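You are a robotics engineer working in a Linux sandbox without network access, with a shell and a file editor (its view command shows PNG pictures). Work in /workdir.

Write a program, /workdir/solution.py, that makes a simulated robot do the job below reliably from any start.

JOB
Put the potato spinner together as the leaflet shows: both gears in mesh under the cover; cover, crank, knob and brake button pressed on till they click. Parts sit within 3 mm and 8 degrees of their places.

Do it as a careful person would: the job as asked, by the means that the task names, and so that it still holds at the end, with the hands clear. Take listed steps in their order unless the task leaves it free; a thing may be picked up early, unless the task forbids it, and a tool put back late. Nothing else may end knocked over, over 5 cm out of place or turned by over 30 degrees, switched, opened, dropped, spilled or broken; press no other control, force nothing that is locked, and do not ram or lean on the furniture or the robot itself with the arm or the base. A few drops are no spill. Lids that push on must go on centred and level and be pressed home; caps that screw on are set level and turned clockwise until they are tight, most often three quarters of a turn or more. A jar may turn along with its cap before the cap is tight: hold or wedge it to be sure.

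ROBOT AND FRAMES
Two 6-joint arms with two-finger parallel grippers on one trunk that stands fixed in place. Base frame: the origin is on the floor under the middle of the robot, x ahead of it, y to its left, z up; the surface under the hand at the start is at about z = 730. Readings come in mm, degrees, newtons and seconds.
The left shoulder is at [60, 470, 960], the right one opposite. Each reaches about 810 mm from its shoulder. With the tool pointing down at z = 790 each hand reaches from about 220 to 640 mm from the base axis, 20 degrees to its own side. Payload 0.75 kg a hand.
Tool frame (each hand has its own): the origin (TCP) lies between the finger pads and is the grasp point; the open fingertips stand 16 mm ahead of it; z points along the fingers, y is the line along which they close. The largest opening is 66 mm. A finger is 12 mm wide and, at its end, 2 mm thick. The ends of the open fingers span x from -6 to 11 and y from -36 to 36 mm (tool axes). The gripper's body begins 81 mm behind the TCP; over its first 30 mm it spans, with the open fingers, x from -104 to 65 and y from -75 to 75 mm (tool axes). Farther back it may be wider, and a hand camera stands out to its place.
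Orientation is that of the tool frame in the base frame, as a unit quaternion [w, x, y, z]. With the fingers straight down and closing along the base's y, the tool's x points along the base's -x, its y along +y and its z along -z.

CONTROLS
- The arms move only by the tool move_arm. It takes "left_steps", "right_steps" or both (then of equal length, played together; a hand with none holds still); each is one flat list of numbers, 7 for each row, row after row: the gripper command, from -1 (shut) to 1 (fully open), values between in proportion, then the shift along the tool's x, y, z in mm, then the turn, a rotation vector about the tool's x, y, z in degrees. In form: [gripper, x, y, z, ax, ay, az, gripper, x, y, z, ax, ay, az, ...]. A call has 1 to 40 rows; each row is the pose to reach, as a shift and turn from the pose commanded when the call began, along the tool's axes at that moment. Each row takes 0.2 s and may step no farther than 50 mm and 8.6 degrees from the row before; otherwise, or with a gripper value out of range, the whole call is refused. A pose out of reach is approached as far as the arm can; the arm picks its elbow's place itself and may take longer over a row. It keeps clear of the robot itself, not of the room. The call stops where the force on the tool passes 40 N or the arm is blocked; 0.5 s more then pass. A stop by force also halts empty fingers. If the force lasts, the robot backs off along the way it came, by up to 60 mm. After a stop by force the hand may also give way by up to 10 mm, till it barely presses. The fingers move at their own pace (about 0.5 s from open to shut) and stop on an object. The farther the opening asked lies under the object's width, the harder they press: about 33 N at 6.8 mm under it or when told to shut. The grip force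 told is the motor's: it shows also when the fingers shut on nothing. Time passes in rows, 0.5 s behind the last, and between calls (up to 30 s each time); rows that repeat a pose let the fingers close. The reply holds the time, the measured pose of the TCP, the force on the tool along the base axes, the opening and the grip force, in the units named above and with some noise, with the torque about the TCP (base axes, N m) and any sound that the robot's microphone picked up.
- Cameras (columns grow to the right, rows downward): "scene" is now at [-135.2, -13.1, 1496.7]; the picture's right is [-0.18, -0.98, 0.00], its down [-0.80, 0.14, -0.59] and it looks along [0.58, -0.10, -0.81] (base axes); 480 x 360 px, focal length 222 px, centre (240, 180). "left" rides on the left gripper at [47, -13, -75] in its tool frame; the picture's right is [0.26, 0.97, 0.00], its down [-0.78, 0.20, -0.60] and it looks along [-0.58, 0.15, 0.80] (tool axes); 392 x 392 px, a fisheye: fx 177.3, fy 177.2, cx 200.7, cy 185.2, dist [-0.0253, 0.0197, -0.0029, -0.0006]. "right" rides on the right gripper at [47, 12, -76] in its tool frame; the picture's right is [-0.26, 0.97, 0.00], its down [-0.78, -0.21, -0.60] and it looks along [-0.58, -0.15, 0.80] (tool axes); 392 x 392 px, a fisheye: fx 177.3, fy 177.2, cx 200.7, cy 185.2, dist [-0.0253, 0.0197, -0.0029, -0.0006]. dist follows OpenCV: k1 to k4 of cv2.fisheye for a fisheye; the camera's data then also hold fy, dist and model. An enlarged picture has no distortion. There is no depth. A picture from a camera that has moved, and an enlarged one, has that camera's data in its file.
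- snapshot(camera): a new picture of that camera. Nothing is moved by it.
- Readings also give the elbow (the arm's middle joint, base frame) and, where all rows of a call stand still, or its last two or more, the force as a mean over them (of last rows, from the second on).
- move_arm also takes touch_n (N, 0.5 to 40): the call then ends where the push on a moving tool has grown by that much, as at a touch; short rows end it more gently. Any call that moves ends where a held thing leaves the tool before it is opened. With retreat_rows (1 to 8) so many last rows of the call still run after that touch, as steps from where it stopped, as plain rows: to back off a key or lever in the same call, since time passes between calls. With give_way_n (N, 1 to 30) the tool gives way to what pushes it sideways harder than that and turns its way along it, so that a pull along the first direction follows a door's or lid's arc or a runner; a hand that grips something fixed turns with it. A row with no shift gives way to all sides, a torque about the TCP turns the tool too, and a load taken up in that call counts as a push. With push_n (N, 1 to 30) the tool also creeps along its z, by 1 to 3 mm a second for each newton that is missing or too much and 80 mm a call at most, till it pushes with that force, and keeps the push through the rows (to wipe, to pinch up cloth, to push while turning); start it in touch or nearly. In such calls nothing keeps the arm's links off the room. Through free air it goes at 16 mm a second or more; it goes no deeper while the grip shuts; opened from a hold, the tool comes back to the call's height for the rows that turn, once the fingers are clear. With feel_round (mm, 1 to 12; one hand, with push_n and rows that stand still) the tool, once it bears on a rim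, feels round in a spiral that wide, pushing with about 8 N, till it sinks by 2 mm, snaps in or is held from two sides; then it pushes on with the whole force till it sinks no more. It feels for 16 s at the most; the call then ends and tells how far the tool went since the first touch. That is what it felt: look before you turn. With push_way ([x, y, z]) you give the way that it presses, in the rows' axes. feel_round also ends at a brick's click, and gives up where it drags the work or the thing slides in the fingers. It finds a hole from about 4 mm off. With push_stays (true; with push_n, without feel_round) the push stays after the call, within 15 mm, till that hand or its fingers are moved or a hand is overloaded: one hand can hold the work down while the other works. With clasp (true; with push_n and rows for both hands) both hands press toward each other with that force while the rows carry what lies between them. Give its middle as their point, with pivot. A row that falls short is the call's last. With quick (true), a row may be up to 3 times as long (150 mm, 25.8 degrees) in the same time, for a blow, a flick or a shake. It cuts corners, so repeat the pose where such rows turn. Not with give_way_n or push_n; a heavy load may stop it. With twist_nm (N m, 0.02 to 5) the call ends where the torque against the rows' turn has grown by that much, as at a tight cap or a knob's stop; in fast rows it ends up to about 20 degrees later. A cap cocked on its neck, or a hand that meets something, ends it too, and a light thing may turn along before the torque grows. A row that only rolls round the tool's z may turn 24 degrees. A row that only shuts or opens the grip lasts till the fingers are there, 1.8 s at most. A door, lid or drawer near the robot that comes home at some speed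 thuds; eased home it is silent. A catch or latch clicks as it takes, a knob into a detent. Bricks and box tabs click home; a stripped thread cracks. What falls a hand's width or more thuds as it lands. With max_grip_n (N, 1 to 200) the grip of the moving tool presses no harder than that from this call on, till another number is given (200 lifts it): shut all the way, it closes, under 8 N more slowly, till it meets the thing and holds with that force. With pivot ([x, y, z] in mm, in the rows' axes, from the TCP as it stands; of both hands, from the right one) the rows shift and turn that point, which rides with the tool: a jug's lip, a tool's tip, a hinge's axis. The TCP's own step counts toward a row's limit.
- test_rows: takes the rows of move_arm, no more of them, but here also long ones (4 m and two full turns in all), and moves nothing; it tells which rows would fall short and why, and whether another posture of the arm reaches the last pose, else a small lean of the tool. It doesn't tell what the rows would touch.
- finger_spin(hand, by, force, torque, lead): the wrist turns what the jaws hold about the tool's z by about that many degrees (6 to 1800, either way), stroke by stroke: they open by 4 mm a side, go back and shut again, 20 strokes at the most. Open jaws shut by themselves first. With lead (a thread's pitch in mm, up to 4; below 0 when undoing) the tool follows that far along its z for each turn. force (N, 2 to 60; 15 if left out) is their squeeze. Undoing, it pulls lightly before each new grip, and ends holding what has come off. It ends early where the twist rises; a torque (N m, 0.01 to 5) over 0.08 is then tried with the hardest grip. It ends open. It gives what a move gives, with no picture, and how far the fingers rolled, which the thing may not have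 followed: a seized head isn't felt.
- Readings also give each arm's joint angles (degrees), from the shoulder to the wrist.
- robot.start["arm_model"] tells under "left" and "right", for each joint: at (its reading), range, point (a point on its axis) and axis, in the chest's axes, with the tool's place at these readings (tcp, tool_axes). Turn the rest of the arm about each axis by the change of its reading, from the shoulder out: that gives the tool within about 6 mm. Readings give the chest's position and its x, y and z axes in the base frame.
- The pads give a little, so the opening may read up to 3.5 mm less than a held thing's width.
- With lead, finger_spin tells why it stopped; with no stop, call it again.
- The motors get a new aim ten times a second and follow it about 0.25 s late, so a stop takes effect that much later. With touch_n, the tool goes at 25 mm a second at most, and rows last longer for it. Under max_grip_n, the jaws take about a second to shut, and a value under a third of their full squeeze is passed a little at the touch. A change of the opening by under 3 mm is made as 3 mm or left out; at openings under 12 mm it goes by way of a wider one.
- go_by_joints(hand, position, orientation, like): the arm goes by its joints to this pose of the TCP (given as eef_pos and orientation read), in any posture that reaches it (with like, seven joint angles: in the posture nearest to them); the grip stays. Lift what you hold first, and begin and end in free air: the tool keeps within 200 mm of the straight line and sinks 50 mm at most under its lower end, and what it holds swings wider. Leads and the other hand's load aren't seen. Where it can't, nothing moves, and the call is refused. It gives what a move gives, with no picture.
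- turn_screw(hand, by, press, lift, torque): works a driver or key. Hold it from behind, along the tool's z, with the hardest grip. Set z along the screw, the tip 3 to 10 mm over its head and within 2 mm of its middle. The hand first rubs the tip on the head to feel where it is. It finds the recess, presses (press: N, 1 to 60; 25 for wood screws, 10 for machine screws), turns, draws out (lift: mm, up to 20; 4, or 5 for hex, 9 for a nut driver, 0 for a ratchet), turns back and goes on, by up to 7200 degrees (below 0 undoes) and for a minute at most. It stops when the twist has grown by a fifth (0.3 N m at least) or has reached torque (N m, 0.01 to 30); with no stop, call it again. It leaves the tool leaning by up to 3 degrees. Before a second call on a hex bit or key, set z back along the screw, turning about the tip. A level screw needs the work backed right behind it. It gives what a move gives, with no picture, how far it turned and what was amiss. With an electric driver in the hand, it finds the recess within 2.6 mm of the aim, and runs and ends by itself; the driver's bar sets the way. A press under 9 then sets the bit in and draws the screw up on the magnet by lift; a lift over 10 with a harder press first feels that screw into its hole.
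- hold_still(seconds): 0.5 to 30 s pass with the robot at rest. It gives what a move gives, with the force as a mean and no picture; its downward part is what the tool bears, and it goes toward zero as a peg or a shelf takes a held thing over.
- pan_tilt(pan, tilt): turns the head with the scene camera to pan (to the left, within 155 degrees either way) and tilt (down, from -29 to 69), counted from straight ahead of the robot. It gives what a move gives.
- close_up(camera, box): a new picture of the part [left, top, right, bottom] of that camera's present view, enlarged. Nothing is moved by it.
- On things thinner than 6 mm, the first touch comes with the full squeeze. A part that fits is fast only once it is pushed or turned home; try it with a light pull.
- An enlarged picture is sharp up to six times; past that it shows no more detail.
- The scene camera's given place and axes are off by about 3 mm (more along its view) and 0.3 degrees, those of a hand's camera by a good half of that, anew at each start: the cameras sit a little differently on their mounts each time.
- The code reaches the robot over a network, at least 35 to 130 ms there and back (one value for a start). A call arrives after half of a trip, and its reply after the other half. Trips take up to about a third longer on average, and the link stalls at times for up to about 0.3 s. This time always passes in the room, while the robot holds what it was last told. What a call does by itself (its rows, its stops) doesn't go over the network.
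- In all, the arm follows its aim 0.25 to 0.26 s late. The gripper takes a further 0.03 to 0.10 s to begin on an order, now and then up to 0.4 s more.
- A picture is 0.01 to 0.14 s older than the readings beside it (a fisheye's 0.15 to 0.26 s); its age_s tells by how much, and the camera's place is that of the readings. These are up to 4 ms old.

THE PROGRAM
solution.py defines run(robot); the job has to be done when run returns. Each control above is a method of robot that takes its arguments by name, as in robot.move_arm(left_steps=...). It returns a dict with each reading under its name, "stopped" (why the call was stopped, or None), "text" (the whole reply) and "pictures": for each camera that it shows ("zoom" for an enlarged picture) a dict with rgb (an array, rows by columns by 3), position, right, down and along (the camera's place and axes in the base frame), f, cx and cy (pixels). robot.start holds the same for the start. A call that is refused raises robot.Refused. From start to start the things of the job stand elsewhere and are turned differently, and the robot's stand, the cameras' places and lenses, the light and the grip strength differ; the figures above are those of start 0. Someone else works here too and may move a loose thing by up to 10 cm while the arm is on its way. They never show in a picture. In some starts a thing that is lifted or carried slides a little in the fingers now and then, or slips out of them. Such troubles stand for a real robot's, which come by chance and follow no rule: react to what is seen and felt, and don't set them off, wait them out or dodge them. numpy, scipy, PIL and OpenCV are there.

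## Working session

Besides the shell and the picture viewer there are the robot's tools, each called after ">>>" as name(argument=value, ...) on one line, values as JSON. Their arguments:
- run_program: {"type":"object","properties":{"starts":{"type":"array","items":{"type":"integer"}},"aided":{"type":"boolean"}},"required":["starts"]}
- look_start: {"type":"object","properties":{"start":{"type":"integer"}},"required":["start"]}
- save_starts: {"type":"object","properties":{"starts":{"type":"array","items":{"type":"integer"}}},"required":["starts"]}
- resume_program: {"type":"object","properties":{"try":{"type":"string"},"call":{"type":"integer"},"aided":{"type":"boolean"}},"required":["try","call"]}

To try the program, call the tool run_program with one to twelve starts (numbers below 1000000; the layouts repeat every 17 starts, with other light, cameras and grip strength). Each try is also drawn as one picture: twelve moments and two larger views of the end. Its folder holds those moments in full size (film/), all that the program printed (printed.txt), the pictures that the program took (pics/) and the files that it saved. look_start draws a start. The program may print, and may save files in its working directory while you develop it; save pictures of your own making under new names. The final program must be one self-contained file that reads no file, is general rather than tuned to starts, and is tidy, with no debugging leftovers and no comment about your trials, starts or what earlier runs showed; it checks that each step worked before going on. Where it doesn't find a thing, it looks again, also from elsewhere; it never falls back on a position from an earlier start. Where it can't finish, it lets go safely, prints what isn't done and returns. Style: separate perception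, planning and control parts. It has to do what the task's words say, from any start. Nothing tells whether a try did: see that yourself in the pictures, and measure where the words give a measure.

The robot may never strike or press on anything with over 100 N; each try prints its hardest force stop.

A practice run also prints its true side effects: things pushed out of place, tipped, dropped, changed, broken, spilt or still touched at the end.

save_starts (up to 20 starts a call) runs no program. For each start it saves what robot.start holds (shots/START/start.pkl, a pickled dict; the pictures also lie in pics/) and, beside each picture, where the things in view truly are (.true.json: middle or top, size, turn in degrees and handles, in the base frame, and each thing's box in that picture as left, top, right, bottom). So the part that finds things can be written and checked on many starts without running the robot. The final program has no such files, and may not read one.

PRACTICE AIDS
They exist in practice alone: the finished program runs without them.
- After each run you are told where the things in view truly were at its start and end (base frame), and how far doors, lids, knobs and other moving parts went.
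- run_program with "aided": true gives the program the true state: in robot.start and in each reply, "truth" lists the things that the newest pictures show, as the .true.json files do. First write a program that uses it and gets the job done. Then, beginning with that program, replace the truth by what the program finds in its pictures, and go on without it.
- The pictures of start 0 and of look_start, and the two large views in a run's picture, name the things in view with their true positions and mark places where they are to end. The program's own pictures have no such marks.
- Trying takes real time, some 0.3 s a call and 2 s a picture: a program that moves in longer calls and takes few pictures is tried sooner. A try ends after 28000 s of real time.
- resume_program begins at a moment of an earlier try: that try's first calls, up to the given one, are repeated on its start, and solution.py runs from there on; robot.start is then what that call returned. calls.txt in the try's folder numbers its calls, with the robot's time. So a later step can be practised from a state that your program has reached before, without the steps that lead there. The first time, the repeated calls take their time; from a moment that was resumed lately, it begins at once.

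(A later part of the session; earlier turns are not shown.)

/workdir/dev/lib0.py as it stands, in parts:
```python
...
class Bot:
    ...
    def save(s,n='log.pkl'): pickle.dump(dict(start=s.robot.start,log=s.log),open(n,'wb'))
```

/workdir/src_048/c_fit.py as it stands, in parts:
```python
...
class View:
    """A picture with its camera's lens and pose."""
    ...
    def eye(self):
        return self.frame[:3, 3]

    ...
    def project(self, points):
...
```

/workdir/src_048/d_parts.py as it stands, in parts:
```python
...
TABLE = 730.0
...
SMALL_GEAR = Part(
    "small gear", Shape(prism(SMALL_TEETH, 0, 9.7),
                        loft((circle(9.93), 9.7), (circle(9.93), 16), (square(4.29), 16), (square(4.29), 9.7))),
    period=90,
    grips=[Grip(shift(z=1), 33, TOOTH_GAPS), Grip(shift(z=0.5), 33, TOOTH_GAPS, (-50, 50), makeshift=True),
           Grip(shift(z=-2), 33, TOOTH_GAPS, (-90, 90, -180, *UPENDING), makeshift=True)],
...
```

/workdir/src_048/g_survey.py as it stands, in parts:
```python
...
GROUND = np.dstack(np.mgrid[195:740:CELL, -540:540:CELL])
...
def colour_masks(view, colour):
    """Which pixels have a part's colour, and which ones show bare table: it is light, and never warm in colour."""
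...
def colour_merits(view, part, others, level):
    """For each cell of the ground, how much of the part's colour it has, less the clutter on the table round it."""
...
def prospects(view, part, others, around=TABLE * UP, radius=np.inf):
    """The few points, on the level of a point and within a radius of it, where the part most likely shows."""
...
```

>>> run_program(starts=[212,213,214,215,216,217,218,219,220,221,222,223], aided=false)

```text
start 212: the program ran to its end; ended at 1150 s after 895 calls; force stops 0; side effects: none; picture: runs/048_start212/film.png
truly, at the start (base frame, mm): spinner bowl middle [505.0, 115.0, 777.0], turned -104.0 degrees; spinner basket middle [520.0, 369.0, 782.0], turned 6.0 degrees; spinner lid middle [596.0, -163.0, 749.0], turned -88.0 degrees; small gear middle [273.0, 110.0, 738.0], turned -77.0 degrees; large gear middle [304.0, 196.0, 747.0], turned -96.0 degrees; gear cover middle [324.0, 307.0, 742.0], turned 87.0 degrees; spinner crank middle [412.0, -183.0, 744.0], turned -66.0 degrees; crank knob middle [428.0, -37.0, 743.0], turned -75.0 degrees; brake button middle [298.0, 29.0, 742.0], turned 136.0 degrees; yellow silk gerbera middle [385.0, -412.0, 759.0], turned 106.0 degrees; yellow silk gerbera middle [495.0, -412.0, 759.0], turned 106.0 degrees; wooden flower rest middle [440.0, -442.0, 746.0], turned -90.0 degrees; spinner leaflet middle [768.0, 225.0, 863.0], turned -99.0 degrees
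truly, at the end (base frame, mm): spinner bowl middle [442.0, -14.0, 777.0], turned -82.0 degrees; spinner basket middle [443.0, -14.0, 793.0], turned 20.0 degrees; spinner lid middle [443.0, -13.0, 835.0], turned -67.0 degrees; large gear middle [461.0, -55.0, 849.0], turned -155.0 degrees; gear cover middle [456.0, -40.0, 841.0], turned -73.0 degrees; spinner crank middle [470.0, -74.0, 868.0], turned -66.0 degrees; crank knob middle [481.0, -98.0, 882.0], turned -78.0 degrees; brake button middle [382.0, -25.0, 841.0], turned 173.0 degrees; yellow silk gerbera middle [330.0, -472.0, 759.0], turned -74.0 degrees; yellow silk gerbera middle [440.0, -472.0, 759.0], turned -74.0 degrees; yellow silk gerbera middle [385.0, -412.0, 759.0], turned 106.0 degrees; wooden flower rest middle [440.0, -442.0, 746.0], turned -90.0 degrees; yellow silk gerbera middle [495.0, -412.0, 759.0], turned 106.0 degrees; yellow silk gerbera middle [550.0, -472.0, 759.0], turned -74.0 degrees; marble foot middle [450.0, -685.0, 745.0], turned 0.0 degrees; glass flower tube middle [320.0, -828.0, 785.0], turned -90.0 degrees
Setback: the large gear is not where it was.
The spinner is together.

start 213: the program ran to its end; ended at 1155 s after 934 calls; force stops 0; side effects: none; picture: runs/048_start213/film.png
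truly, at the start (base frame, mm): spinner bowl middle [507.0, 53.0, 777.0], turned -19.0 degrees; spinner basket middle [542.0, 286.0, 782.0], turned -88.0 degrees; spinner lid middle [531.0, -196.0, 749.0], turned -91.0 degrees; small gear middle [314.0, -341.0, 738.0], turned -12.0 degrees; large gear middle [313.0, 159.0, 747.0], turned -49.0 degrees; gear cover middle [321.0, 302.0, 742.0], turned -151.0 degrees; spinner crank middle [340.0, -154.0, 744.0], turned -105.0 degrees; crank knob middle [348.0, 42.0, 743.0], turned 100.0 degrees; brake button middle [362.0, -277.0, 742.0], turned -96.0 degrees; yellow silk gerbera middle [385.0, -462.0, 759.0], turned 106.0 degrees; yellow silk gerbera middle [495.0, -462.0, 759.0], turned 106.0 degrees; wooden flower rest middle [440.0, -492.0, 746.0], turned -90.0 degrees; yellow silk gerbera middle [440.0, -522.0, 759.0], turned -74.0 degrees; yellow silk gerbera middle [330.0, -522.0, 759.0], turned -74.0 degrees
truly, at the end (base frame, mm): spinner bowl middle [417.0, 7.0, 777.0], turned -52.0 degrees; spinner basket middle [417.0, 6.0, 793.0], turned -91.0 degrees; spinner lid middle [417.0, 7.0, 835.0], turned -3.0 degrees; gear cover middle [447.0, 5.0, 841.0], turned -1.0 degrees; spinner crank middle [485.0, 4.0, 868.0], turned 1.0 degrees; crank knob middle [510.0, 4.0, 882.0], turned -176.0 degrees; brake button middle [402.0, -55.0, 841.0], turned 135.0 degrees; yellow silk gerbera middle [330.0, -522.0, 759.0], turned -74.0 degrees; yellow silk gerbera middle [385.0, -462.0, 759.0], turned 106.0 degrees; yellow silk gerbera middle [440.0, -522.0, 759.0], turned -74.0 degrees; wooden flower rest middle [440.0, -492.0, 746.0], turned -90.0 degrees; yellow silk gerbera middle [495.0, -462.0, 759.0], turned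 106.0 degrees; yellow silk gerbera middle [550.0, -522.0, 759.0], turned -74.0 degrees; marble foot middle [450.0, -735.0, 745.0], turned 0.0 degrees
The spinner is together.

start 214: the program ran to its end; ended at 1238 s after 982 calls; force stops 0; side effects: none; picture: runs/048_start214/film.png
truly, at the start (base frame, mm): spinner bowl middle [586.0, 109.0, 777.0], turned 85.0 degrees; spinner basket middle [566.0, 357.0, 782.0], turned 178.0 degrees; spinner lid middle [540.0, -123.0, 749.0], turned 93.0 degrees; small gear middle [342.0, -143.0, 738.0], turned -140.0 degrees; large gear middle [421.0, 238.0, 747.0], turned -109.0 degrees; gear cover middle [373.0, 374.0, 742.0], turned 136.0 degrees; spinner crank middle [438.0, 92.0, 744.0], turned -71.0 degrees; crank knob middle [379.0, 87.0, 743.0], turned 53.0 degrees; brake button middle [381.0, 19.0, 742.0], turned 7.0 degrees; yellow silk gerbera middle [435.0, -412.0, 759.0], turned 106.0 degrees; yellow silk gerbera middle [545.0, -412.0, 759.0], turned 106.0 degrees
truly, at the end (base frame, mm): spinner bowl middle [393.0, 27.0, 777.0], turned -22.0 degrees; spinner basket middle [393.0, 27.0, 793.0], turned -149.0 degrees; spinner lid middle [394.0, 27.0, 835.0], turned 121.0 degrees; gear cover middle [379.0, 53.0, 841.0], turned 121.0 degrees; spinner crank middle [360.0, 85.0, 868.0], turned 119.0 degrees; crank knob middle [348.0, 107.0, 882.0], turned -57.0 degrees; brake button middle [454.0, 48.0, 841.0], turned 8.0 degrees; yellow silk gerbera middle [380.0, -472.0, 759.0], turned -74.0 degrees; yellow silk gerbera middle [490.0, -472.0, 759.0], turned -74.0 degrees; yellow silk gerbera middle [435.0, -412.0, 759.0], turned 106.0 degrees; wooden flower rest middle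 [490.0, -442.0, 746.0], turned -90.0 degrees; yellow silk gerbera middle [545.0, -412.0, 759.0], turned 106.0 degrees; yellow silk gerbera middle [600.0, -472.0, 759.0], turned -74.0 degrees; marble foot middle [500.0, -685.0, 745.0], turned 0.0 degrees; glass flower tube middle [370.0, -828.0, 785.0], turned -90.0 degrees; glass flower tube middle [430.0, -828.0, 785.0], turned -90.0 degrees
The spinner is together.

start 215: the program ran to its end; ended at 1214 s after 964 calls; force stops 0; side effects: none; picture: runs/048_start215/film.png
truly, at the start (base frame, mm): spinner bowl middle [473.0, 71.0, 777.0], turned -92.0 degrees; spinner basket middle [515.0, 314.0, 782.0], turned -133.0 degrees; spinner lid middle [473.0, -141.0, 749.0], turned -92.0 degrees; small gear middle [321.0, -181.0, 738.0], turned 8.0 degrees; large gear middle [313.0, 114.0, 747.0], turned 143.0 degrees; gear cover middle [305.0, 332.0, 742.0], turned -44.0 degrees; spinner crank middle [298.0, -54.0, 744.0], turned 154.0 degrees; crank knob middle [328.0, -241.0, 743.0], turned 8.0 degrees; brake button middle [544.0, -338.0, 742.0], turned -100.0 degrees; yellow silk gerbera middle [385.0, -462.0, 759.0], turned 106.0 degrees; yellow silk gerbera middle [495.0, -462.0, 759.0], turned 106.0 degrees; wooden flower rest middle [440.0, -492.0, 746.0], turned -90.0 degrees
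truly, at the end (base frame, mm): spinner bowl middle [351.0, 49.0, 777.0], turned -148.0 degrees; spinner basket middle [351.0, 49.0, 793.0], turned -140.0 degrees; spinner lid middle [351.0, 49.0, 835.0], turned 42.0 degrees; gear cover middle [374.0, 70.0, 841.0], turned 43.0 degrees; spinner crank middle [401.0, 95.0, 868.0], turned 43.0 degrees; crank knob middle [420.0, 113.0, 882.0], turned -78.0 degrees; brake button middle [384.0, -5.0, 841.0], turned -80.0 degrees; yellow silk gerbera middle [330.0, -522.0, 759.0], turned -74.0 degrees; yellow silk gerbera middle [385.0, -462.0, 759.0], turned 106.0 degrees; yellow silk gerbera middle [440.0, -522.0, 759.0], turned -74.0 degrees; wooden flower rest middle [440.0, -492.0, 746.0], turned -90.0 degrees; yellow silk gerbera middle [495.0, -462.0, 759.0], turned 106.0 degrees; yellow silk gerbera middle [550.0, -522.0, 759.0], turned -74.0 degrees; marble foot middle [450.0, -735.0, 745.0], turned 0.0 degrees
The spinner is together.

start 216: the program ran to its end; ended at 1214 s after 977 calls; force stops 0; side effects: none; picture: runs/048_start216/film.png
truly, at the start (base frame, mm): spinner bowl middle [494.0, 43.0, 777.0], turned -16.0 degrees; spinner basket middle [541.0, 292.0, 782.0], turned -173.0 degrees; spinner lid middle [547.0, -232.0, 749.0], turned -11.0 degrees; small gear middle [250.0, 91.0, 738.0], turned 13.0 degrees; large gear middle [273.0, 229.0, 747.0], turned -75.0 degrees; gear cover middle [280.0, 346.0, 742.0], turned -150.0 degrees; spinner crank middle [316.0, -205.0, 744.0], turned 37.0 degrees; crank knob middle [316.0, 7.0, 743.0], turned -144.0 degrees; brake button middle [306.0, 114.0, 742.0], turned 27.0 degrees; yellow silk gerbera middle [385.0, -462.0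, 759.0], turned 106.0 degrees
truly, at the end (base frame, mm): spinner bowl middle [382.0, -33.0, 777.0], turned -90.0 degrees; spinner basket middle [382.0, -33.0, 793.0], turned 71.0 degrees; spinner lid middle [383.0, -33.0, 835.0], turned 161.0 degrees; gear cover middle [354.0, -24.0, 841.0], turned 161.0 degrees; spinner crank middle [319.0, -10.0, 868.0], turned 158.0 degrees; crank knob middle [296.0, -1.0, 882.0], turned -156.0 degrees; brake button middle [414.0, 22.0, 841.0], turned 14.0 degrees; yellow silk gerbera middle [330.0, -522.0, 759.0], turned -74.0 degrees; yellow silk gerbera middle [385.0, -462.0, 759.0], turned 106.0 degrees; yellow silk gerbera middle [440.0, -522.0, 759.0], turned -74.0 degrees; wooden flower rest middle [440.0, -492.0, 746.0], turned -90.0 degrees; yellow silk gerbera middle [495.0, -462.0, 759.0], turned 106.0 degrees; yellow silk gerbera middle [550.0, -522.0, 759.0], turned -74.0 degrees; marble foot middle [450.0, -735.0, 745.0], turned 0.0 degrees
The spinner is together.

start 217: the program ran to its end; ended at 1181 s after 965 calls; force stops 0; side effects: none; picture: runs/048_start217/film.png
truly, at the start (base frame, mm): spinner bowl middle [572.0, -8.0, 777.0], turned -83.0 degrees; spinner basket middle [555.0, 221.0, 782.0], turned -102.0 degrees; spinner lid middle [577.0, -226.0, 749.0], turned 93.0 degrees; small gear middle [420.0, 16.0, 738.0], turned 101.0 degrees; large gear middle [378.0, 100.0, 747.0], turned -89.0 degrees; gear cover middle [367.0, 256.0, 742.0], turned 18.0 degrees; spinner crank middle [382.0, -116.0, 744.0], turned 78.0 degrees; crank knob middle [379.0, -286.0, 743.0], turned 174.0 degrees; brake button middle [395.0, -357.0, 742.0], turned -48.0 degrees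; yellow silk gerbera middle [435.0, -512.0, 759.0], turned 106.0 degrees; yellow silk gerbera middle [545.0, -512.0, 759.0], turned 106.0 degrees; wooden flower rest middle [490.0, -542.0, 746.0], turned -90.0 degrees
truly, at the end (base frame, mm): spinner bowl middle [397.0, 66.0, 777.0], turned -105.0 degrees; spinner basket middle [398.0, 66.0, 793.0], turned -113.0 degrees; spinner lid middle [398.0, 66.0, 835.0], turned 67.0 degrees; gear cover middle [410.0, 94.0, 841.0], turned 69.0 degrees; spinner crank middle [423.0, 129.0, 868.0], turned 70.0 degrees; crank knob middle [432.0, 153.0, 882.0], turned -102.0 degrees; brake button middle [451.0, 31.0, 841.0], turned 81.0 degrees; yellow silk gerbera middle [435.0, -512.0, 759.0], turned 106.0 degrees; yellow silk gerbera middle [380.0, -572.0, 759.0], turned -74.0 degrees; wooden flower rest middle [490.0, -542.0, 746.0], turned -90.0 degrees; yellow silk gerbera middle [490.0, -572.0, 759.0], turned -74.0 degrees; yellow silk gerbera middle [545.0, -512.0, 759.0], turned 106.0 degrees; yellow silk gerbera middle [600.0, -572.0, 759.0], turned -74.0 degrees
The spinner is together.

start 218: the program ran to its end; ended at 1269 s after 1019 calls; force stops 0; side effects: none; picture: runs/048_start218/film.png
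truly, at the start (base frame, mm): spinner bowl middle [558.0, 82.0, 777.0], turned -128.0 degrees; spinner basket middle [591.0, 338.0, 782.0], turned -161.0 degrees; spinner lid middle [593.0, -210.0, 749.0], turned -100.0 degrees; small gear middle [443.0, -162.0, 738.0], turned -163.0 degrees; large gear middle [352.0, 92.0, 747.0], turned 41.0 degrees; gear cover middle [382.0, 290.0, 742.0], turned 169.0 degrees; spinner crank middle [425.0, -290.0, 744.0], turned -5.0 degrees; crank knob middle [410.0, -79.0, 743.0], turned 179.0 degrees; brake button middle [328.0, -65.0, 742.0], turned -50.0 degrees; yellow silk gerbera middle [435.0, -462.0, 759.0], turned 106.0 degrees; yellow silk gerbera middle [545.0, -462.0, 759.0], turned 106.0 degrees
truly, at the end (base frame, mm): spinner bowl middle [461.0, 28.0, 777.0], turned -135.0 degrees; spinner basket middle [462.0, 28.0, 793.0], turned -160.0 degrees; spinner lid middle [461.0, 29.0, 835.0], turned 19.0 degrees; gear cover middle [490.0, 37.0, 841.0], turned 23.0 degrees; spinner crank middle [525.0, 51.0, 868.0], turned 20.0 degrees; crank knob middle [549.0, 60.0, 882.0], turned -141.0 degrees; brake button middle [470.0, -34.0, 841.0], turned -86.0 degrees; yellow silk gerbera middle [380.0, -522.0, 759.0], turned -74.0 degrees; yellow silk gerbera middle [435.0, -462.0, 759.0], turned 106.0 degrees; yellow silk gerbera middle [490.0, -522.0, 759.0], turned -74.0 degrees; wooden flower rest middle [490.0, -492.0, 746.0], turned -90.0 degrees; yellow silk gerbera middle [545.0, -462.0, 759.0], turned 106.0 degrees; yellow silk gerbera middle [600.0, -522.0, 759.0], turned -74.0 degrees; marble foot middle [500.0, -735.0, 745.0], turned 0.0 degrees
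Setback: the bowl is not where it was.
The spinner is together.

start 219: the program ran to its end; ended at 1110 s after 934 calls; force stops 0; side effects: none; picture: runs/048_start219/film.png
truly, at the start (base frame, mm): spinner bowl middle [495.0, 50.0, 777.0], turned 110.0 degrees; spinner basket middle [520.0, 350.0, 782.0], turned -180.0 degrees; spinner lid middle [536.0, -234.0, 749.0], turned 13.0 degrees; small gear middle [314.0, -64.0, 738.0], turned 12.0 degrees; large gear middle [304.0, 132.0, 747.0], turned -92.0 degrees; gear cover middle [341.0, 298.0, 742.0], turned 163.0 degrees; spinner crank middle [306.0, 30.0, 744.0], turned 141.0 degrees; crank knob middle [279.0, -195.0, 743.0], turned -142.0 degrees; brake button middle [377.0, -140.0, 742.0], turned -9.0 degrees; yellow silk gerbera middle [385.0, -462.0, 759.0], turned 106.0 degrees; yellow silk gerbera middle [495.0, -462.0, 759.0], turned 106.0 degrees; wooden flower rest middle [440.0, -492.0, 746.0], turned -90.0 degrees
truly, at the end (base frame, mm): spinner bowl middle [476.0, -3.0, 777.0], turned 49.0 degrees; spinner basket middle [476.0, -3.0, 793.0], turned 102.0 degrees; spinner lid middle [477.0, -4.0, 835.0], turned 97.0 degrees; large gear middle [471.0, 42.0, 849.0], turned 6.0 degrees; gear cover middle [473.0, 27.0, 841.0], turned 98.0 degrees; spinner crank middle [469.0, 63.0, 868.0], turned 95.0 degrees; crank knob middle [467.0, 89.0, 882.0], turned -163.0 degrees; brake button middle [540.0, -7.0, 841.0], turned -63.0 degrees; yellow silk gerbera middle [330.0, -522.0, 759.0], turned -74.0 degrees; yellow silk gerbera middle [385.0, -462.0, 759.0], turned 106.0 degrees; yellow silk gerbera middle [440.0, -522.0, 759.0], turned -74.0 degrees; wooden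 flower rest middle [440.0, -492.0, 746.0], turned -90.0 degrees; yellow silk gerbera middle [495.0, -462.0, 759.0], turned 106.0 degrees; yellow silk gerbera middle [550.0, -522.0, 759.0], turned -74.0 degrees; marble foot middle [450.0, -735.0, 745.0], turned 0.0 degrees
Setback: the small gear is not where it was.
The spinner is together.

start 220: the program ran to its end; ended at 1557 s after 1221 calls; force stops 0; side effects: none; picture: runs/048_start220/film.png
truly, at the start (base frame, mm): spinner bowl middle [541.0, 146.0, 777.0], turned 165.0 degrees; spinner basket middle [571.0, 362.0, 782.0], turned -88.0 degrees; spinner lid middle [552.0, -106.0, 749.0], turned -76.0 degrees; small gear middle [377.0, -76.0, 738.0], turned 10.0 degrees; large gear middle [366.0, 232.0, 747.0], turned -93.0 degrees; gear cover middle [405.0, 395.0, 742.0], turned 78.0 degrees; spinner crank middle [341.0, -5.0, 744.0], turned 23.0 degrees; crank knob middle [343.0, -180.0, 743.0], turned 74.0 degrees; brake button middle [384.0, 118.0, 742.0], turned -162.0 degrees; yellow silk gerbera middle [435.0, -362.0, 759.0], turned 106.0 degrees
truly, at the end (base frame, mm): spinner bowl middle [372.0, -9.0, 777.0], turned 138.0 degrees; spinner basket middle [373.0, -9.0, 793.0], turned -79.0 degrees; spinner lid middle [373.0, -8.0, 835.0], turned -77.0 degrees; gear cover middle [379.0, -37.0, 841.0], turned -77.0 degrees; spinner crank middle [388.0, -74.0, 868.0], turned -76.0 degrees; crank knob middle [395.0, -99.0, 882.0], turned -78.0 degrees; brake button middle [310.0, -10.0, 841.0], turned -6.0 degrees; yellow silk gerbera middle [380.0, -422.0, 759.0], turned -74.0 degrees; yellow silk gerbera middle [490.0, -422.0, 759.0], turned -74.0 degrees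; wooden flower rest middle [490.0, -392.0, 746.0], turned -90.0 degrees; yellow silk gerbera middle [435.0, -362.0, 759.0], turned 106.0 degrees; marble foot middle [500.0, -635.0, 745.0], turned 0.0 degrees; glass flower tube middle [370.0, -778.0, 785.0], turned -90.0 degrees; yellow silk gerbera middle [600.0, -422.0, 759.0], turned -74.0 degrees; glass flower tube middle [430.0, -778.0, 785.0], turned -90.0 degrees; yellow silk gerbera middle [545.0, -362.0, 759.0], turned 106.0 degrees
Setback: the large gear is not where it was.
Setback: the bowl has slid too far in the fingers.
The spinner is together.

start 221: the program ran to its end; ended at 1345 s after 1075 calls; force stops 0; side effects: none; picture: runs/048_start221/film.png
truly, at the start (base frame, mm): spinner bowl middle [490.0, 43.0, 777.0], turned -91.0 degrees; spinner basket middle [523.0, 249.0, 782.0], turned 83.0 degrees; spinner lid middle [472.0, -266.0, 749.0], turned -7.0 degrees; small gear middle [261.0, -9.0, 738.0], turned 25.0 degrees; large gear middle [300.0, 86.0, 747.0], turned -168.0 degrees; gear cover middle [292.0, 228.0, 742.0], turned 146.0 degrees; spinner crank middle [327.0, -10.0, 744.0], turned 74.0 degrees; crank knob middle [297.0, -224.0, 743.0], turned 121.0 degrees; brake button middle [309.0, -133.0, 742.0], turned -158.0 degrees; yellow silk gerbera middle [335.0, -512.0, 759.0], turned 106.0 degrees; yellow silk gerbera middle [445.0, -512.0, 759.0], turned 106.0 degrees
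truly, at the end (base frame, mm): spinner bowl middle [441.0, -34.0, 777.0], turned -163.0 degrees; spinner basket middle [441.0, -34.0, 793.0], turned 99.0 degrees; spinner lid middle [441.0, -33.0, 835.0], turned -82.0 degrees; large gear middle [447.0, -78.0, 849.0], turned -171.0 degrees; gear cover middle [446.0, -63.0, 841.0], turned -85.0 degrees; spinner crank middle [451.0, -100.0, 868.0], turned -82.0 degrees; crank knob middle [454.0, -125.0, 882.0], turned -49.0 degrees; brake button middle [378.0, -29.0, 841.0], turned -158.0 degrees; yellow silk gerbera middle [335.0, -512.0, 759.0], turned 106.0 degrees; yellow silk gerbera middle [445.0, -512.0, 759.0], turned 106.0 degrees; wooden flower rest middle [390.0, -542.0, 746.0], turned -90.0 degrees; yellow silk gerbera middle [280.0, -572.0, 759.0], turned -74.0 degrees; yellow silk gerbera middle [390.0, -572.0, 759.0], turned -74.0 degrees; yellow silk gerbera middle [500.0, -572.0, 759.0], turned -74.0 degrees; marble foot middle [400.0, -785.0, 745.0], turned 0.0 degrees
Setback: the small gear has fallen out of the fingers.
Setback: the small gear has fallen out of the fingers.
The spinner is together.

start 222: the program ran to its end; ended at 1592 s after 1167 calls; force stops 0; side effects: none; picture: runs/048_start222/film.png
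truly, at the start (base frame, mm): spinner bowl middle [471.0, 127.0, 777.0], turned -173.0 degrees; spinner basket middle [466.0, 387.0, 782.0], turned -101.0 degrees; spinner lid middle [415.0, -139.0, 749.0], turned 107.0 degrees; small gear middle [221.0, 50.0, 738.0], turned 173.0 degrees; large gear middle [269.0, 260.0, 747.0], turned 61.0 degrees; gear cover middle [247.0, 430.0, 742.0], turned -96.0 degrees; spinner crank middle [254.0, -166.0, 744.0], turned 90.0 degrees; crank knob middle [282.0, 84.0, 743.0], turned -81.0 degrees; brake button middle [236.0, -77.0, 742.0], turned 115.0 degrees; yellow silk gerbera middle [335.0, -362.0, 759.0], turned 106.0 degrees; yellow silk gerbera middle [445.0, -362.0, 759.0], turned 106.0 degrees; wooden flower rest middle [390.0, -392.0, 746.0], turned -90.0 degrees; spinner leaflet middle [691.0, 171.0, 863.0], turned -91.0 degrees; yellow silk gerbera middle [280.0, -422.0, 759.0], turned -74.0 degrees; yellow silk gerbera middle [390.0, -422.0, 759.0], turned -74.0 degrees
truly, at the end (base frame, mm): spinner bowl middle [392.0, 64.0, 777.0], turned -172.0 degrees; spinner basket middle [392.0, 64.0, 793.0], turned -161.0 degrees; spinner lid middle [393.0, 64.0, 835.0], turned 19.0 degrees; gear cover middle [422.0, 74.0, 841.0], turned 21.0 degrees; spinner crank middle [457.0, 86.0, 868.0], turned 18.0 degrees; crank knob middle [481.0, 94.0, 882.0], turned -149.0 degrees; brake button middle [402.0, 2.0, 841.0], turned -17.0 degrees; yellow silk gerbera middle [280.0, -422.0, 759.0], turned -74.0 degrees; yellow silk gerbera middle [390.0, -422.0, 759.0], turned -74.0 degrees; wooden flower rest middle [390.0, -392.0, 746.0], turned -90.0 degrees; yellow silk gerbera middle [500.0, -422.0, 759.0], turned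 -74.0 degrees; yellow silk gerbera middle [335.0, -362.0, 759.0], turned 106.0 degrees; marble foot middle [400.0, -635.0, 745.0], turned 0.0 degrees; yellow silk gerbera middle [445.0, -362.0, 759.0], turned 106.0 degrees; glass flower tube middle [330.0, -778.0, 785.0], turned -90.0 degrees; glass flower tube middle [270.0, -778.0, 785.0], turned -90.0 degrees
Setback: the small gear is nowhere to be seen.
Setback: the cover is not where it was.
The spinner is together.

start 223: the program ran to its end; ended at 1270 s after 970 calls; force stops 0; side effects: none; picture: runs/048_start223/film.png
truly, at the start (base frame, mm): spinner bowl middle [487.0, 12.0, 777.0], turned 0.0 degrees; spinner basket middle [461.0, 254.0, 782.0], turned -123.0 degrees; spinner lid middle [505.0, -208.0, 749.0], turned -89.0 degrees; small gear middle [247.0, 311.0, 738.0], turned -74.0 degrees; large gear middle [286.0, 47.0, 747.0], turned -72.0 degrees; gear cover middle [273.0, 198.0, 742.0], turned -80.0 degrees; spinner crank middle [350.0, -137.0, 744.0], turned -7.0 degrees; crank knob middle [271.0, -62.0, 743.0], turned 61.0 degrees; brake button middle [311.0, -398.0, 742.0], turned 68.0 degrees; yellow silk gerbera middle [445.0, -512.0, 759.0], turned 106.0 degrees; yellow silk gerbera middle [335.0, -512.0, 759.0], turned 106.0 degrees; wooden flower rest middle [390.0, -542.0, 746.0], turned -90.0 degrees; yellow silk gerbera middle [390.0, -572.0, 759.0], turned -74.0 degrees
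truly, at the end (base frame, mm): spinner bowl middle [448.0, 0.0, 777.0], turned -17.0 degrees; spinner basket middle [449.0, 0.0, 793.0], turned -100.0 degrees; spinner lid middle [449.0, 0.0, 835.0], turned 81.0 degrees; gear cover middle [455.0, 30.0, 841.0], turned 84.0 degrees; spinner crank middle [461.0, 67.0, 868.0], turned 80.0 degrees; crank knob middle [465.0, 92.0, 882.0], turned -86.0 degrees; brake button middle [509.0, -22.0, 841.0], turned -161.0 degrees; yellow silk gerbera middle [335.0, -512.0, 759.0], turned 106.0 degrees; yellow silk gerbera middle [445.0, -512.0, 759.0], turned 106.0 degrees; wooden flower rest middle [390.0, -542.0, 746.0], turned -90.0 degrees; yellow silk gerbera middle [280.0, -572.0, 759.0], turned -74.0 degrees; yellow silk gerbera middle [390.0, -572.0, 759.0], turned -74.0 degrees; yellow silk gerbera middle [500.0, -572.0, 759.0], turned -74.0 degrees; marble foot middle [400.0, -785.0, 745.0], turned 0.0 degrees
Setback: the bowl is not where it was.
Setback: the arm fell short.
The spinner is together.
```

```bash
cd /workdir; ls runs/048_start222 runs/048_start222/film; ls runs/048_start222/pics | head -60 | tr '\n' ' '; cat dev/tp.py
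```

```text
runs/048_start222:
calls.txt
film
film.png
pics
printed.txt
solution.py

runs/048_start222/film:
00_0s.png
01_62s.png
02_103s.png
03_175s.png
04_270s.png
05_379s.png
06_580s.png
07_755s.png
08_933s.png
09_1149s.png
10_1341s.png
11_1592s.png
000_left.json 000_left.png 000_right.json 000_right.png 000_scene.json 000_scene.png 004_zoom.json 004_zoom.png 005_zoom.json 005_zoom.png 006_zoom.json 006_zoom.png 007_zoom.json 007_zoom.png 008_zoom.json 008_zoom.png 009_zoom.json 009_zoom.png 010_zoom.json 010_zoom.png 011_zoom.json 011_zoom.png 012_zoom.json 012_zoom.png 013_zoom.json 013_zoom.png 014_zoom.json 014_zoom.png 016_zoom.json 016_zoom.png 017_zoom.json 017_zoom.png 018_zoom.json 018_zoom.png 020_zoom.json 020_zoom.png 021_zoom.json 021_zoom.png 024_zoom.json 024_zoom.png 026_zoom.json 026_zoom.png 030_zoom.json 030_zoom.png 034_zoom.json 034_zoom.png 036_zoom.json 036_zoom.png 039_zoom.json 039_zoom.png 041_zoom.json 041_zoom.png 045_zoom.json 045_zoom.png 048_zoom.json 048_zoom.png 052_zoom.json 052_zoom.png 054_zoom.json 054_zoom.png "tp.py RUN ids...: tiles a run's own pictures into pics/a.png"
from dbg import *
import glob
ims=[]
for n in sys.argv[2:]:
    f=glob.glob('/workdir/runs/%s/pics/%03d_*.png'%(sys.argv[1],int(n)))[0];im=np.array(Image.open(f).convert('RGB'))
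    im=np.ascontiguousarray(cv2.resize(im,(340,340*im.shape[0]//im.shape[1]),interpolation=cv2.INTER_AREA));cv2.putText(im,n,(4,14),0,.5,(255,0,255),1,cv2.LINE_AA);ims.append(im)
tile(ims,'/workdir/pics/a.png',4)
```

View /workdir/runs/048_start222/film.png

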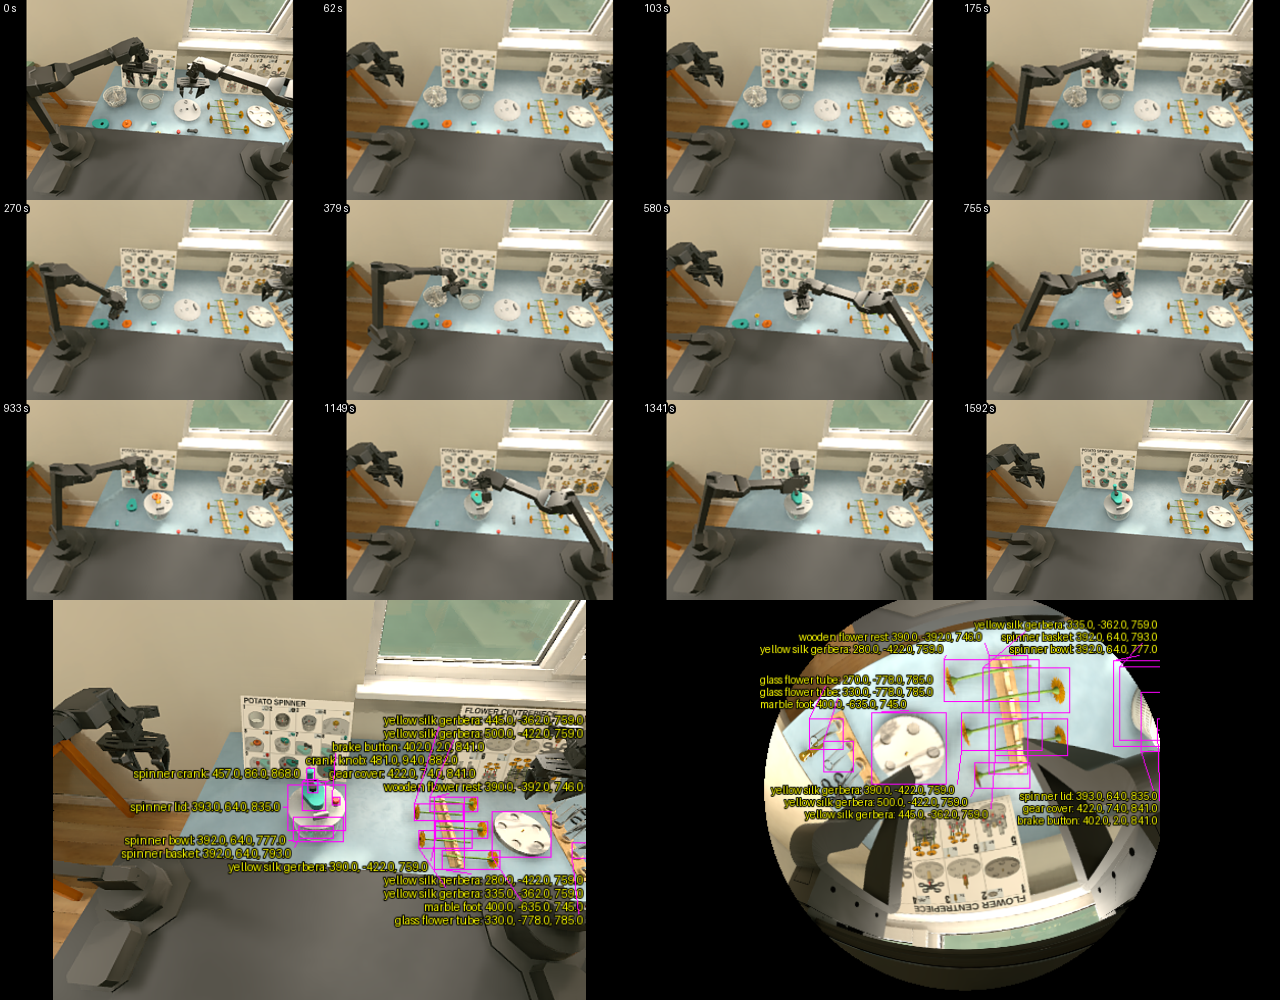

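View /workdir/runs/048_start223/film.png

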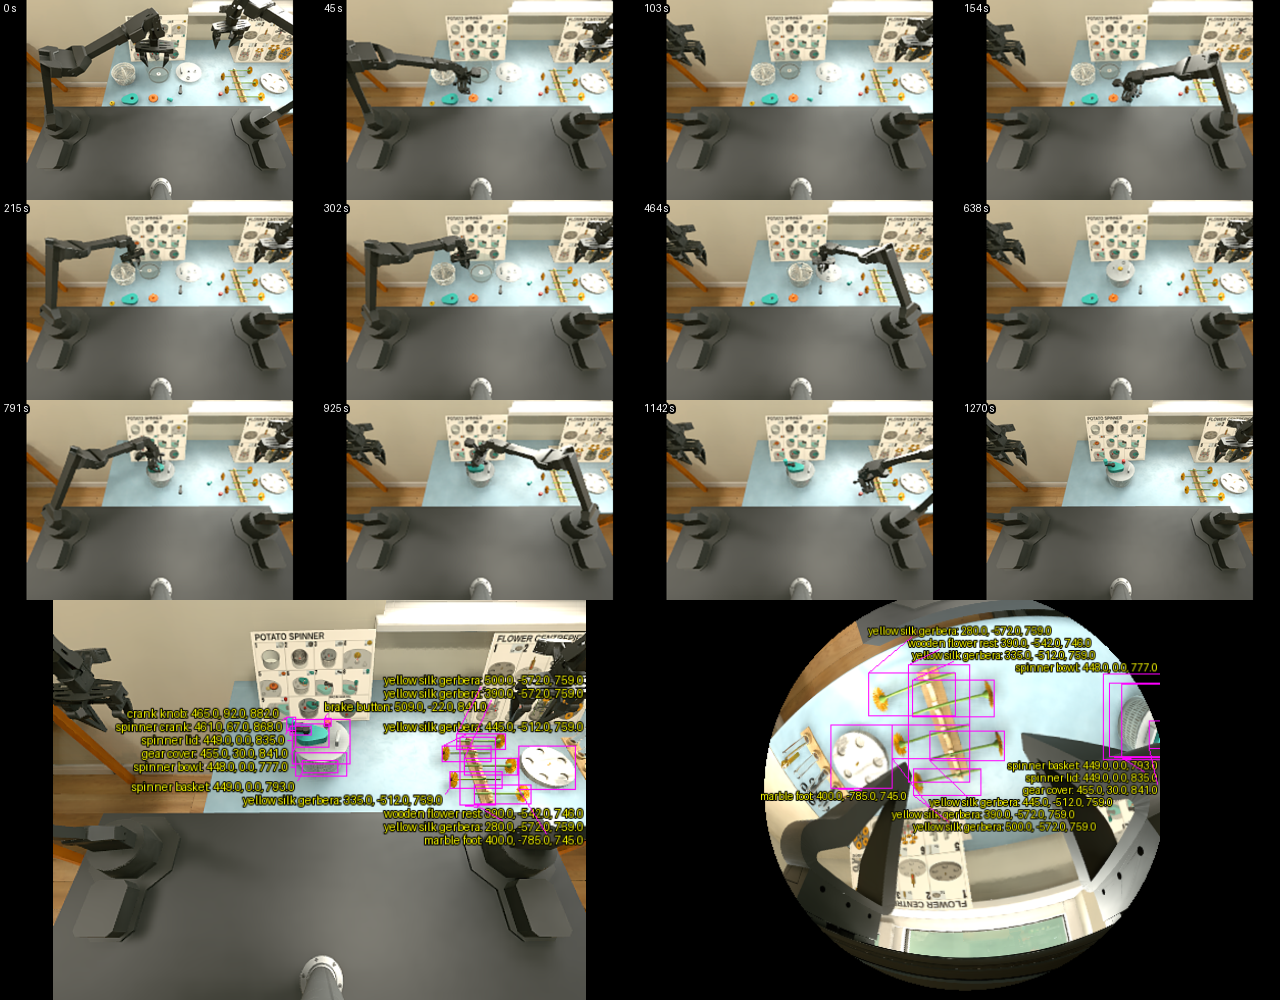

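```bash
cd /workdir; ls runs/048_start222/pics | grep png | sed -n '28,90p' | tr '\n' ' '; sed -n '56,135p' runs/048_start222/calls.txt | tr '\n' ';'
```

```text
048_zoom.png 052_zoom.png 054_zoom.png 057_zoom.png 059_zoom.png 062_zoom.png 074_zoom.png 075_zoom.png 076_zoom.png 078_zoom.png 079_zoom.png 082_left.png 083_left.png 084_zoom.png 085_zoom.png 086_zoom.png 089_left.png 090_zoom.png 091_zoom.png 092_zoom.png 093_zoom.png 097_right.png 098_zoom.png 099_right.png 1000_left.png 1001_left.png 1004_zoom.png 100_zoom.png 1012_zoom.png 1025_zoom.png 1028_zoom.png 102_right.png 1038_left.png 1039_zoom.png 104_right.png 1057_zoom.png 105_right.png 1066_left.png 1067_zoom.png 1068_zoom.png 106_zoom.png 1070_zoom.png 1072_left.png 1073_left.png 1074_zoom.png 107_zoom.png 1099_zoom.png 109_zoom.png 1102_zoom.png 1103_zoom.png 1106_zoom.png 1113_zoom.png 111_right.png 1126_zoom.png 1129_zoom.png 112_zoom.png 1138_right.png 1139_zoom.png 113_right.png 114_right.png 1151_zoom.png 115_zoom.png 1163_zoom.png 56 97.6 s move_arm;57 98.8 s move_arm;58 103.5 s move_arm;59 105.5 s move_arm;60 105.7 s close_up;61 107.5 s close_up;62 109.2 s close_up;63 110.9 s close_up;64 112.6 s close_up;65 117.2 s move_arm;66 117.4 s snapshot;67 117.7 s snapshot;68 119.2 s close_up;69 120.7 s close_up;70 122.1 s close_up;71 126.2 s move_arm;72 126.3 s snapshot;73 126.6 s close_up;74 128.1 s close_up;75 129.7 s close_up;76 131.2 s close_up;77 137.0 s move_arm;78 141.5 s move_arm;79 141.6 s snapshot;80 141.9 s close_up;81 143.7 s snapshot;82 145.0 s close_up;83 146.4 s snapshot;84 150.3 s move_arm;85 150.4 s snapshot;86 150.8 s snapshot;87 152.1 s close_up;88 153.5 s close_up;89 154.8 s close_up;90 158.8 s move_arm;91 159.0 s snapshot;92 159.2 s close_up;93 160.4 s snapshot;94 161.5 s snapshot;95 162.7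 s close_up;96 166.4 s move_arm;97 166.6 s snapshot;98 171.1 s move_arm;99 175.4 s move_arm;100 175.6 s snapshot;101 178.2 s move_arm;102 178.3 s snapshot;103 178.6 s close_up;104 179.9 s snapshot;105 181.1 s close_up;106 183.3 s move_arm;107 184.3 s move_arm;108 185.6 s move_arm;109 186.8 s move_arm;110 190.1 s move_arm;111 190.2 s close_up;112 191.9 s close_up;113 193.4 s close_up;114 195.1 s close_up;115 196.7 s close_up;116 201.9 s move_arm;117 202.1 s snapshot;118 202.4 s snapshot;119 203.6 s close_up;120 205.5 s close_up;121 207.1 s close_up;122 211.2 s move_arm;123 211.3 s snapshot;124 211.6 s close_up;125 218.2 s move_arm;126 218.4 s close_up;127 220.0 s move_arm;128 221.3 s move_arm;129 222.3 s move_arm;130 223.3 s move_arm;131 224.4 s move_arm;132 225.4 s move_arm;133 226.5 s move_arm;134 226.6 s close_up;135 228.0 s move_arm;
```

```bash
cd /workdir/dev; python tp.py 048_start222 74 75 76 78 82 83 84 89 90 91 92 93; ls ../runs/048_start222/pics | grep png | sort -n | sed -n '55,80p' | tr '\n' ' '
```

```text
105_right.png 106_zoom.png 107_zoom.png 109_zoom.png 111_right.png 112_zoom.png 113_right.png 114_right.png 115_zoom.png 118_right.png 122_left.png 124_left.png 125_zoom.png 126_left.png 127_zoom.png 134_zoom.png 135_zoom.png 136_zoom.png 137_zoom.png 138_zoom.png 141_left.png 142_left.png 143_zoom.png 144_zoom.png 145_zoom.png 148_left.png 
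```

View /workdir/pics/a.png

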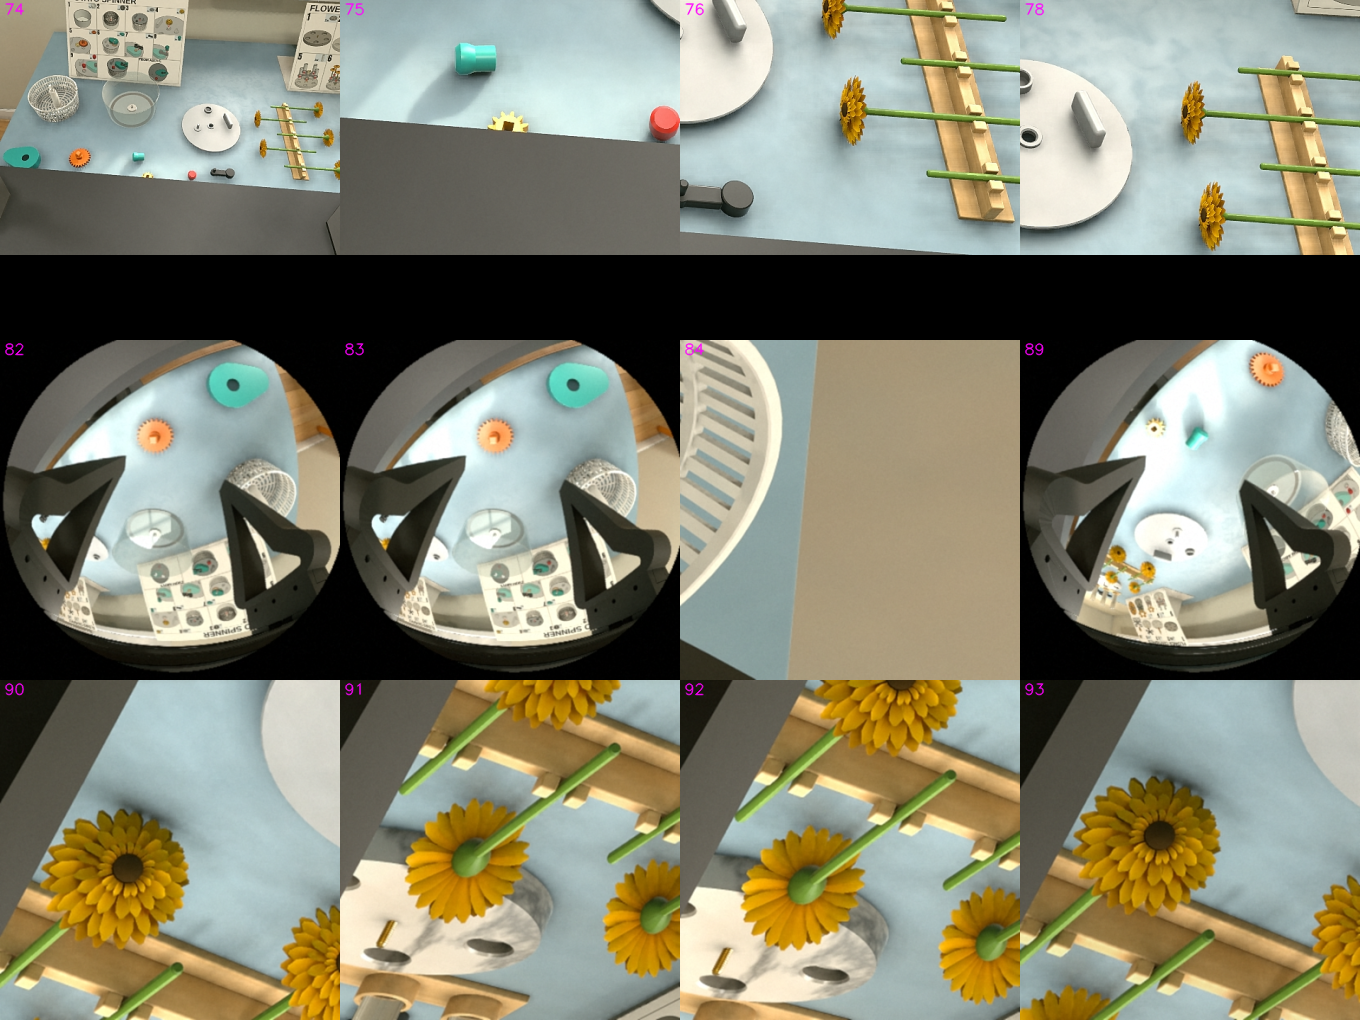

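```bash
cd /workdir/dev; cat world.py | head -40; cat ../runs/048_start222/pics/089_left.json; cat > t57.py <<'EOF'
from world import *
from k_job import *
import json,glob
from PIL import Image
def load(run,n):
    f=glob.glob('/workdir/runs/%s/pics/%03d_*.png'%(run,n))[0];d=json.load(open(f[:-4]+'.json'));d['rgb']=np.array(Image.open(f).convert('RGB'));return d
if __name__=='__main__':
  for n in (89,97,102,124,126,148):
    v=View(load('048_start222',n));v.blockers=[]
    m=colour_merits(v,SMALL_GEAR,[],TABLE)
    near=np.linalg.norm(GROUND-[221,50],axis=2)<35
    print(n,v.eye.round(),'gear merit %.2f'%m[near].max(),[(p[:2],round(m[np.linalg.norm(GROUND-p[:2],axis=2)<1].max(),2)) for p in prospects(v,SMALL_GEAR,[])])
    px=v.project(np.array([221,50,740.]));x,y=px.astype(int);print('   ',px.round())
  v=View(load('048_start222',89));mk=colour_masks(v,'yellow')
  a=cv2.resize(np.hstack([v.rgb[50:170,120:260],np.uint8(np.dstack([mk,mk[...,0]])*255)[50:170,120:260]]),None,fx=5,fy=5,interpolation=cv2.INTER_NEAREST)
  Image.fromarray(np.uint8(a)).save('/workdir/pics/a.png')
EOF
python t57.py
```

```text
from dbg import *
from d_parts import *
NAMES={'spinner bowl':BOWL,'spinner basket':BASKET,'spinner lid':LID,'small gear':SMALL_GEAR,'large gear':LARGE_GEAR,'gear cover':COVER,'spinner crank':CRANK,'crank knob':KNOB,'brake button':BUTTON}
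def tpose(t):
    p=NAMES[t['name']];T=pose([t['centre'][0],t['centre'][1],730])@turn(z=t['yaw'])
    if p is COVER:T=T@shift(15.4)
    if p is CRANK:T=T@shift(-21)
    return T@p.rests[0]
def places_of(tr): return {NAMES[k]:tpose(t) for k,t in tr.items() if k in NAMES}
def fmt(T): return '%s tilt %s yaw %.1f'%(T[:3,3].round(1),np.degrees(T[:2,2]).round(1),heading(T[:3,0]))
{"position": [237.4, 119.9, 994.2], "right": [0.6847, 0.7276, -0.0413], "down": [0.6163, -0.5477, 0.5658], "along": [0.3891, -0.4128, -0.8235], "f": 177.3, "cx": 200.7, "cy": 185.2, "fy": 177.2, "dist": [-0.0253, 0.0197, -0.0029, -0.0006], "model": "fisheye", "age_s": 0.24}89 [237. 120. 994.] gear merit 0.33 [(array([ 441., -288.]), np.float32(0.36)), (array([198.,  51.]), np.float32(0.33)), (array([ 342., -300.]), np.float32(0.28)), (array([ 393., -513.]), np.float32(0.18))]
    [164. 104.]
97 [ 234. -120. 1002.] gear merit 0.09 [(array([ 426., -300.]), np.float32(0.64)), (array([ 477., -324.]), np.float32(0.63)), (array([ 333., -294.]), np.float32(0.52)), (array([ 453., -309.]), np.float32(0.45))]
    [278. 146.]
102 [ 234. -120. 1002.] gear merit 0.08 [(array([ 429., -303.]), np.float32(0.65)), (array([ 474., -321.]), np.float32(0.63)), (array([ 336., -294.]), np.float32(0.48)), (array([ 456., -300.]), np.float32(0.25))]
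    [278. 146.]
124 [460. 292. 992.] gear merit 0.00 [(array([ 738., -294.]), np.float32(0.25))]
    [ 70. -20.]
126 [460. 292. 992.] gear merit 0.00 [(array([ 738., -297.]), np.float32(0.17))]
    [ 70. -20.]
148 [254. 131. 992.] gear merit 0.25 [(array([ 285., -540.]), np.float32(0.65)), (array([ 435., -285.]), np.float32(0.37)), (array([ 531., -432.]), np.float32(0.31)), (array([ 333., -300.]), np.float32(0.28))]
    [172. 121.]
```

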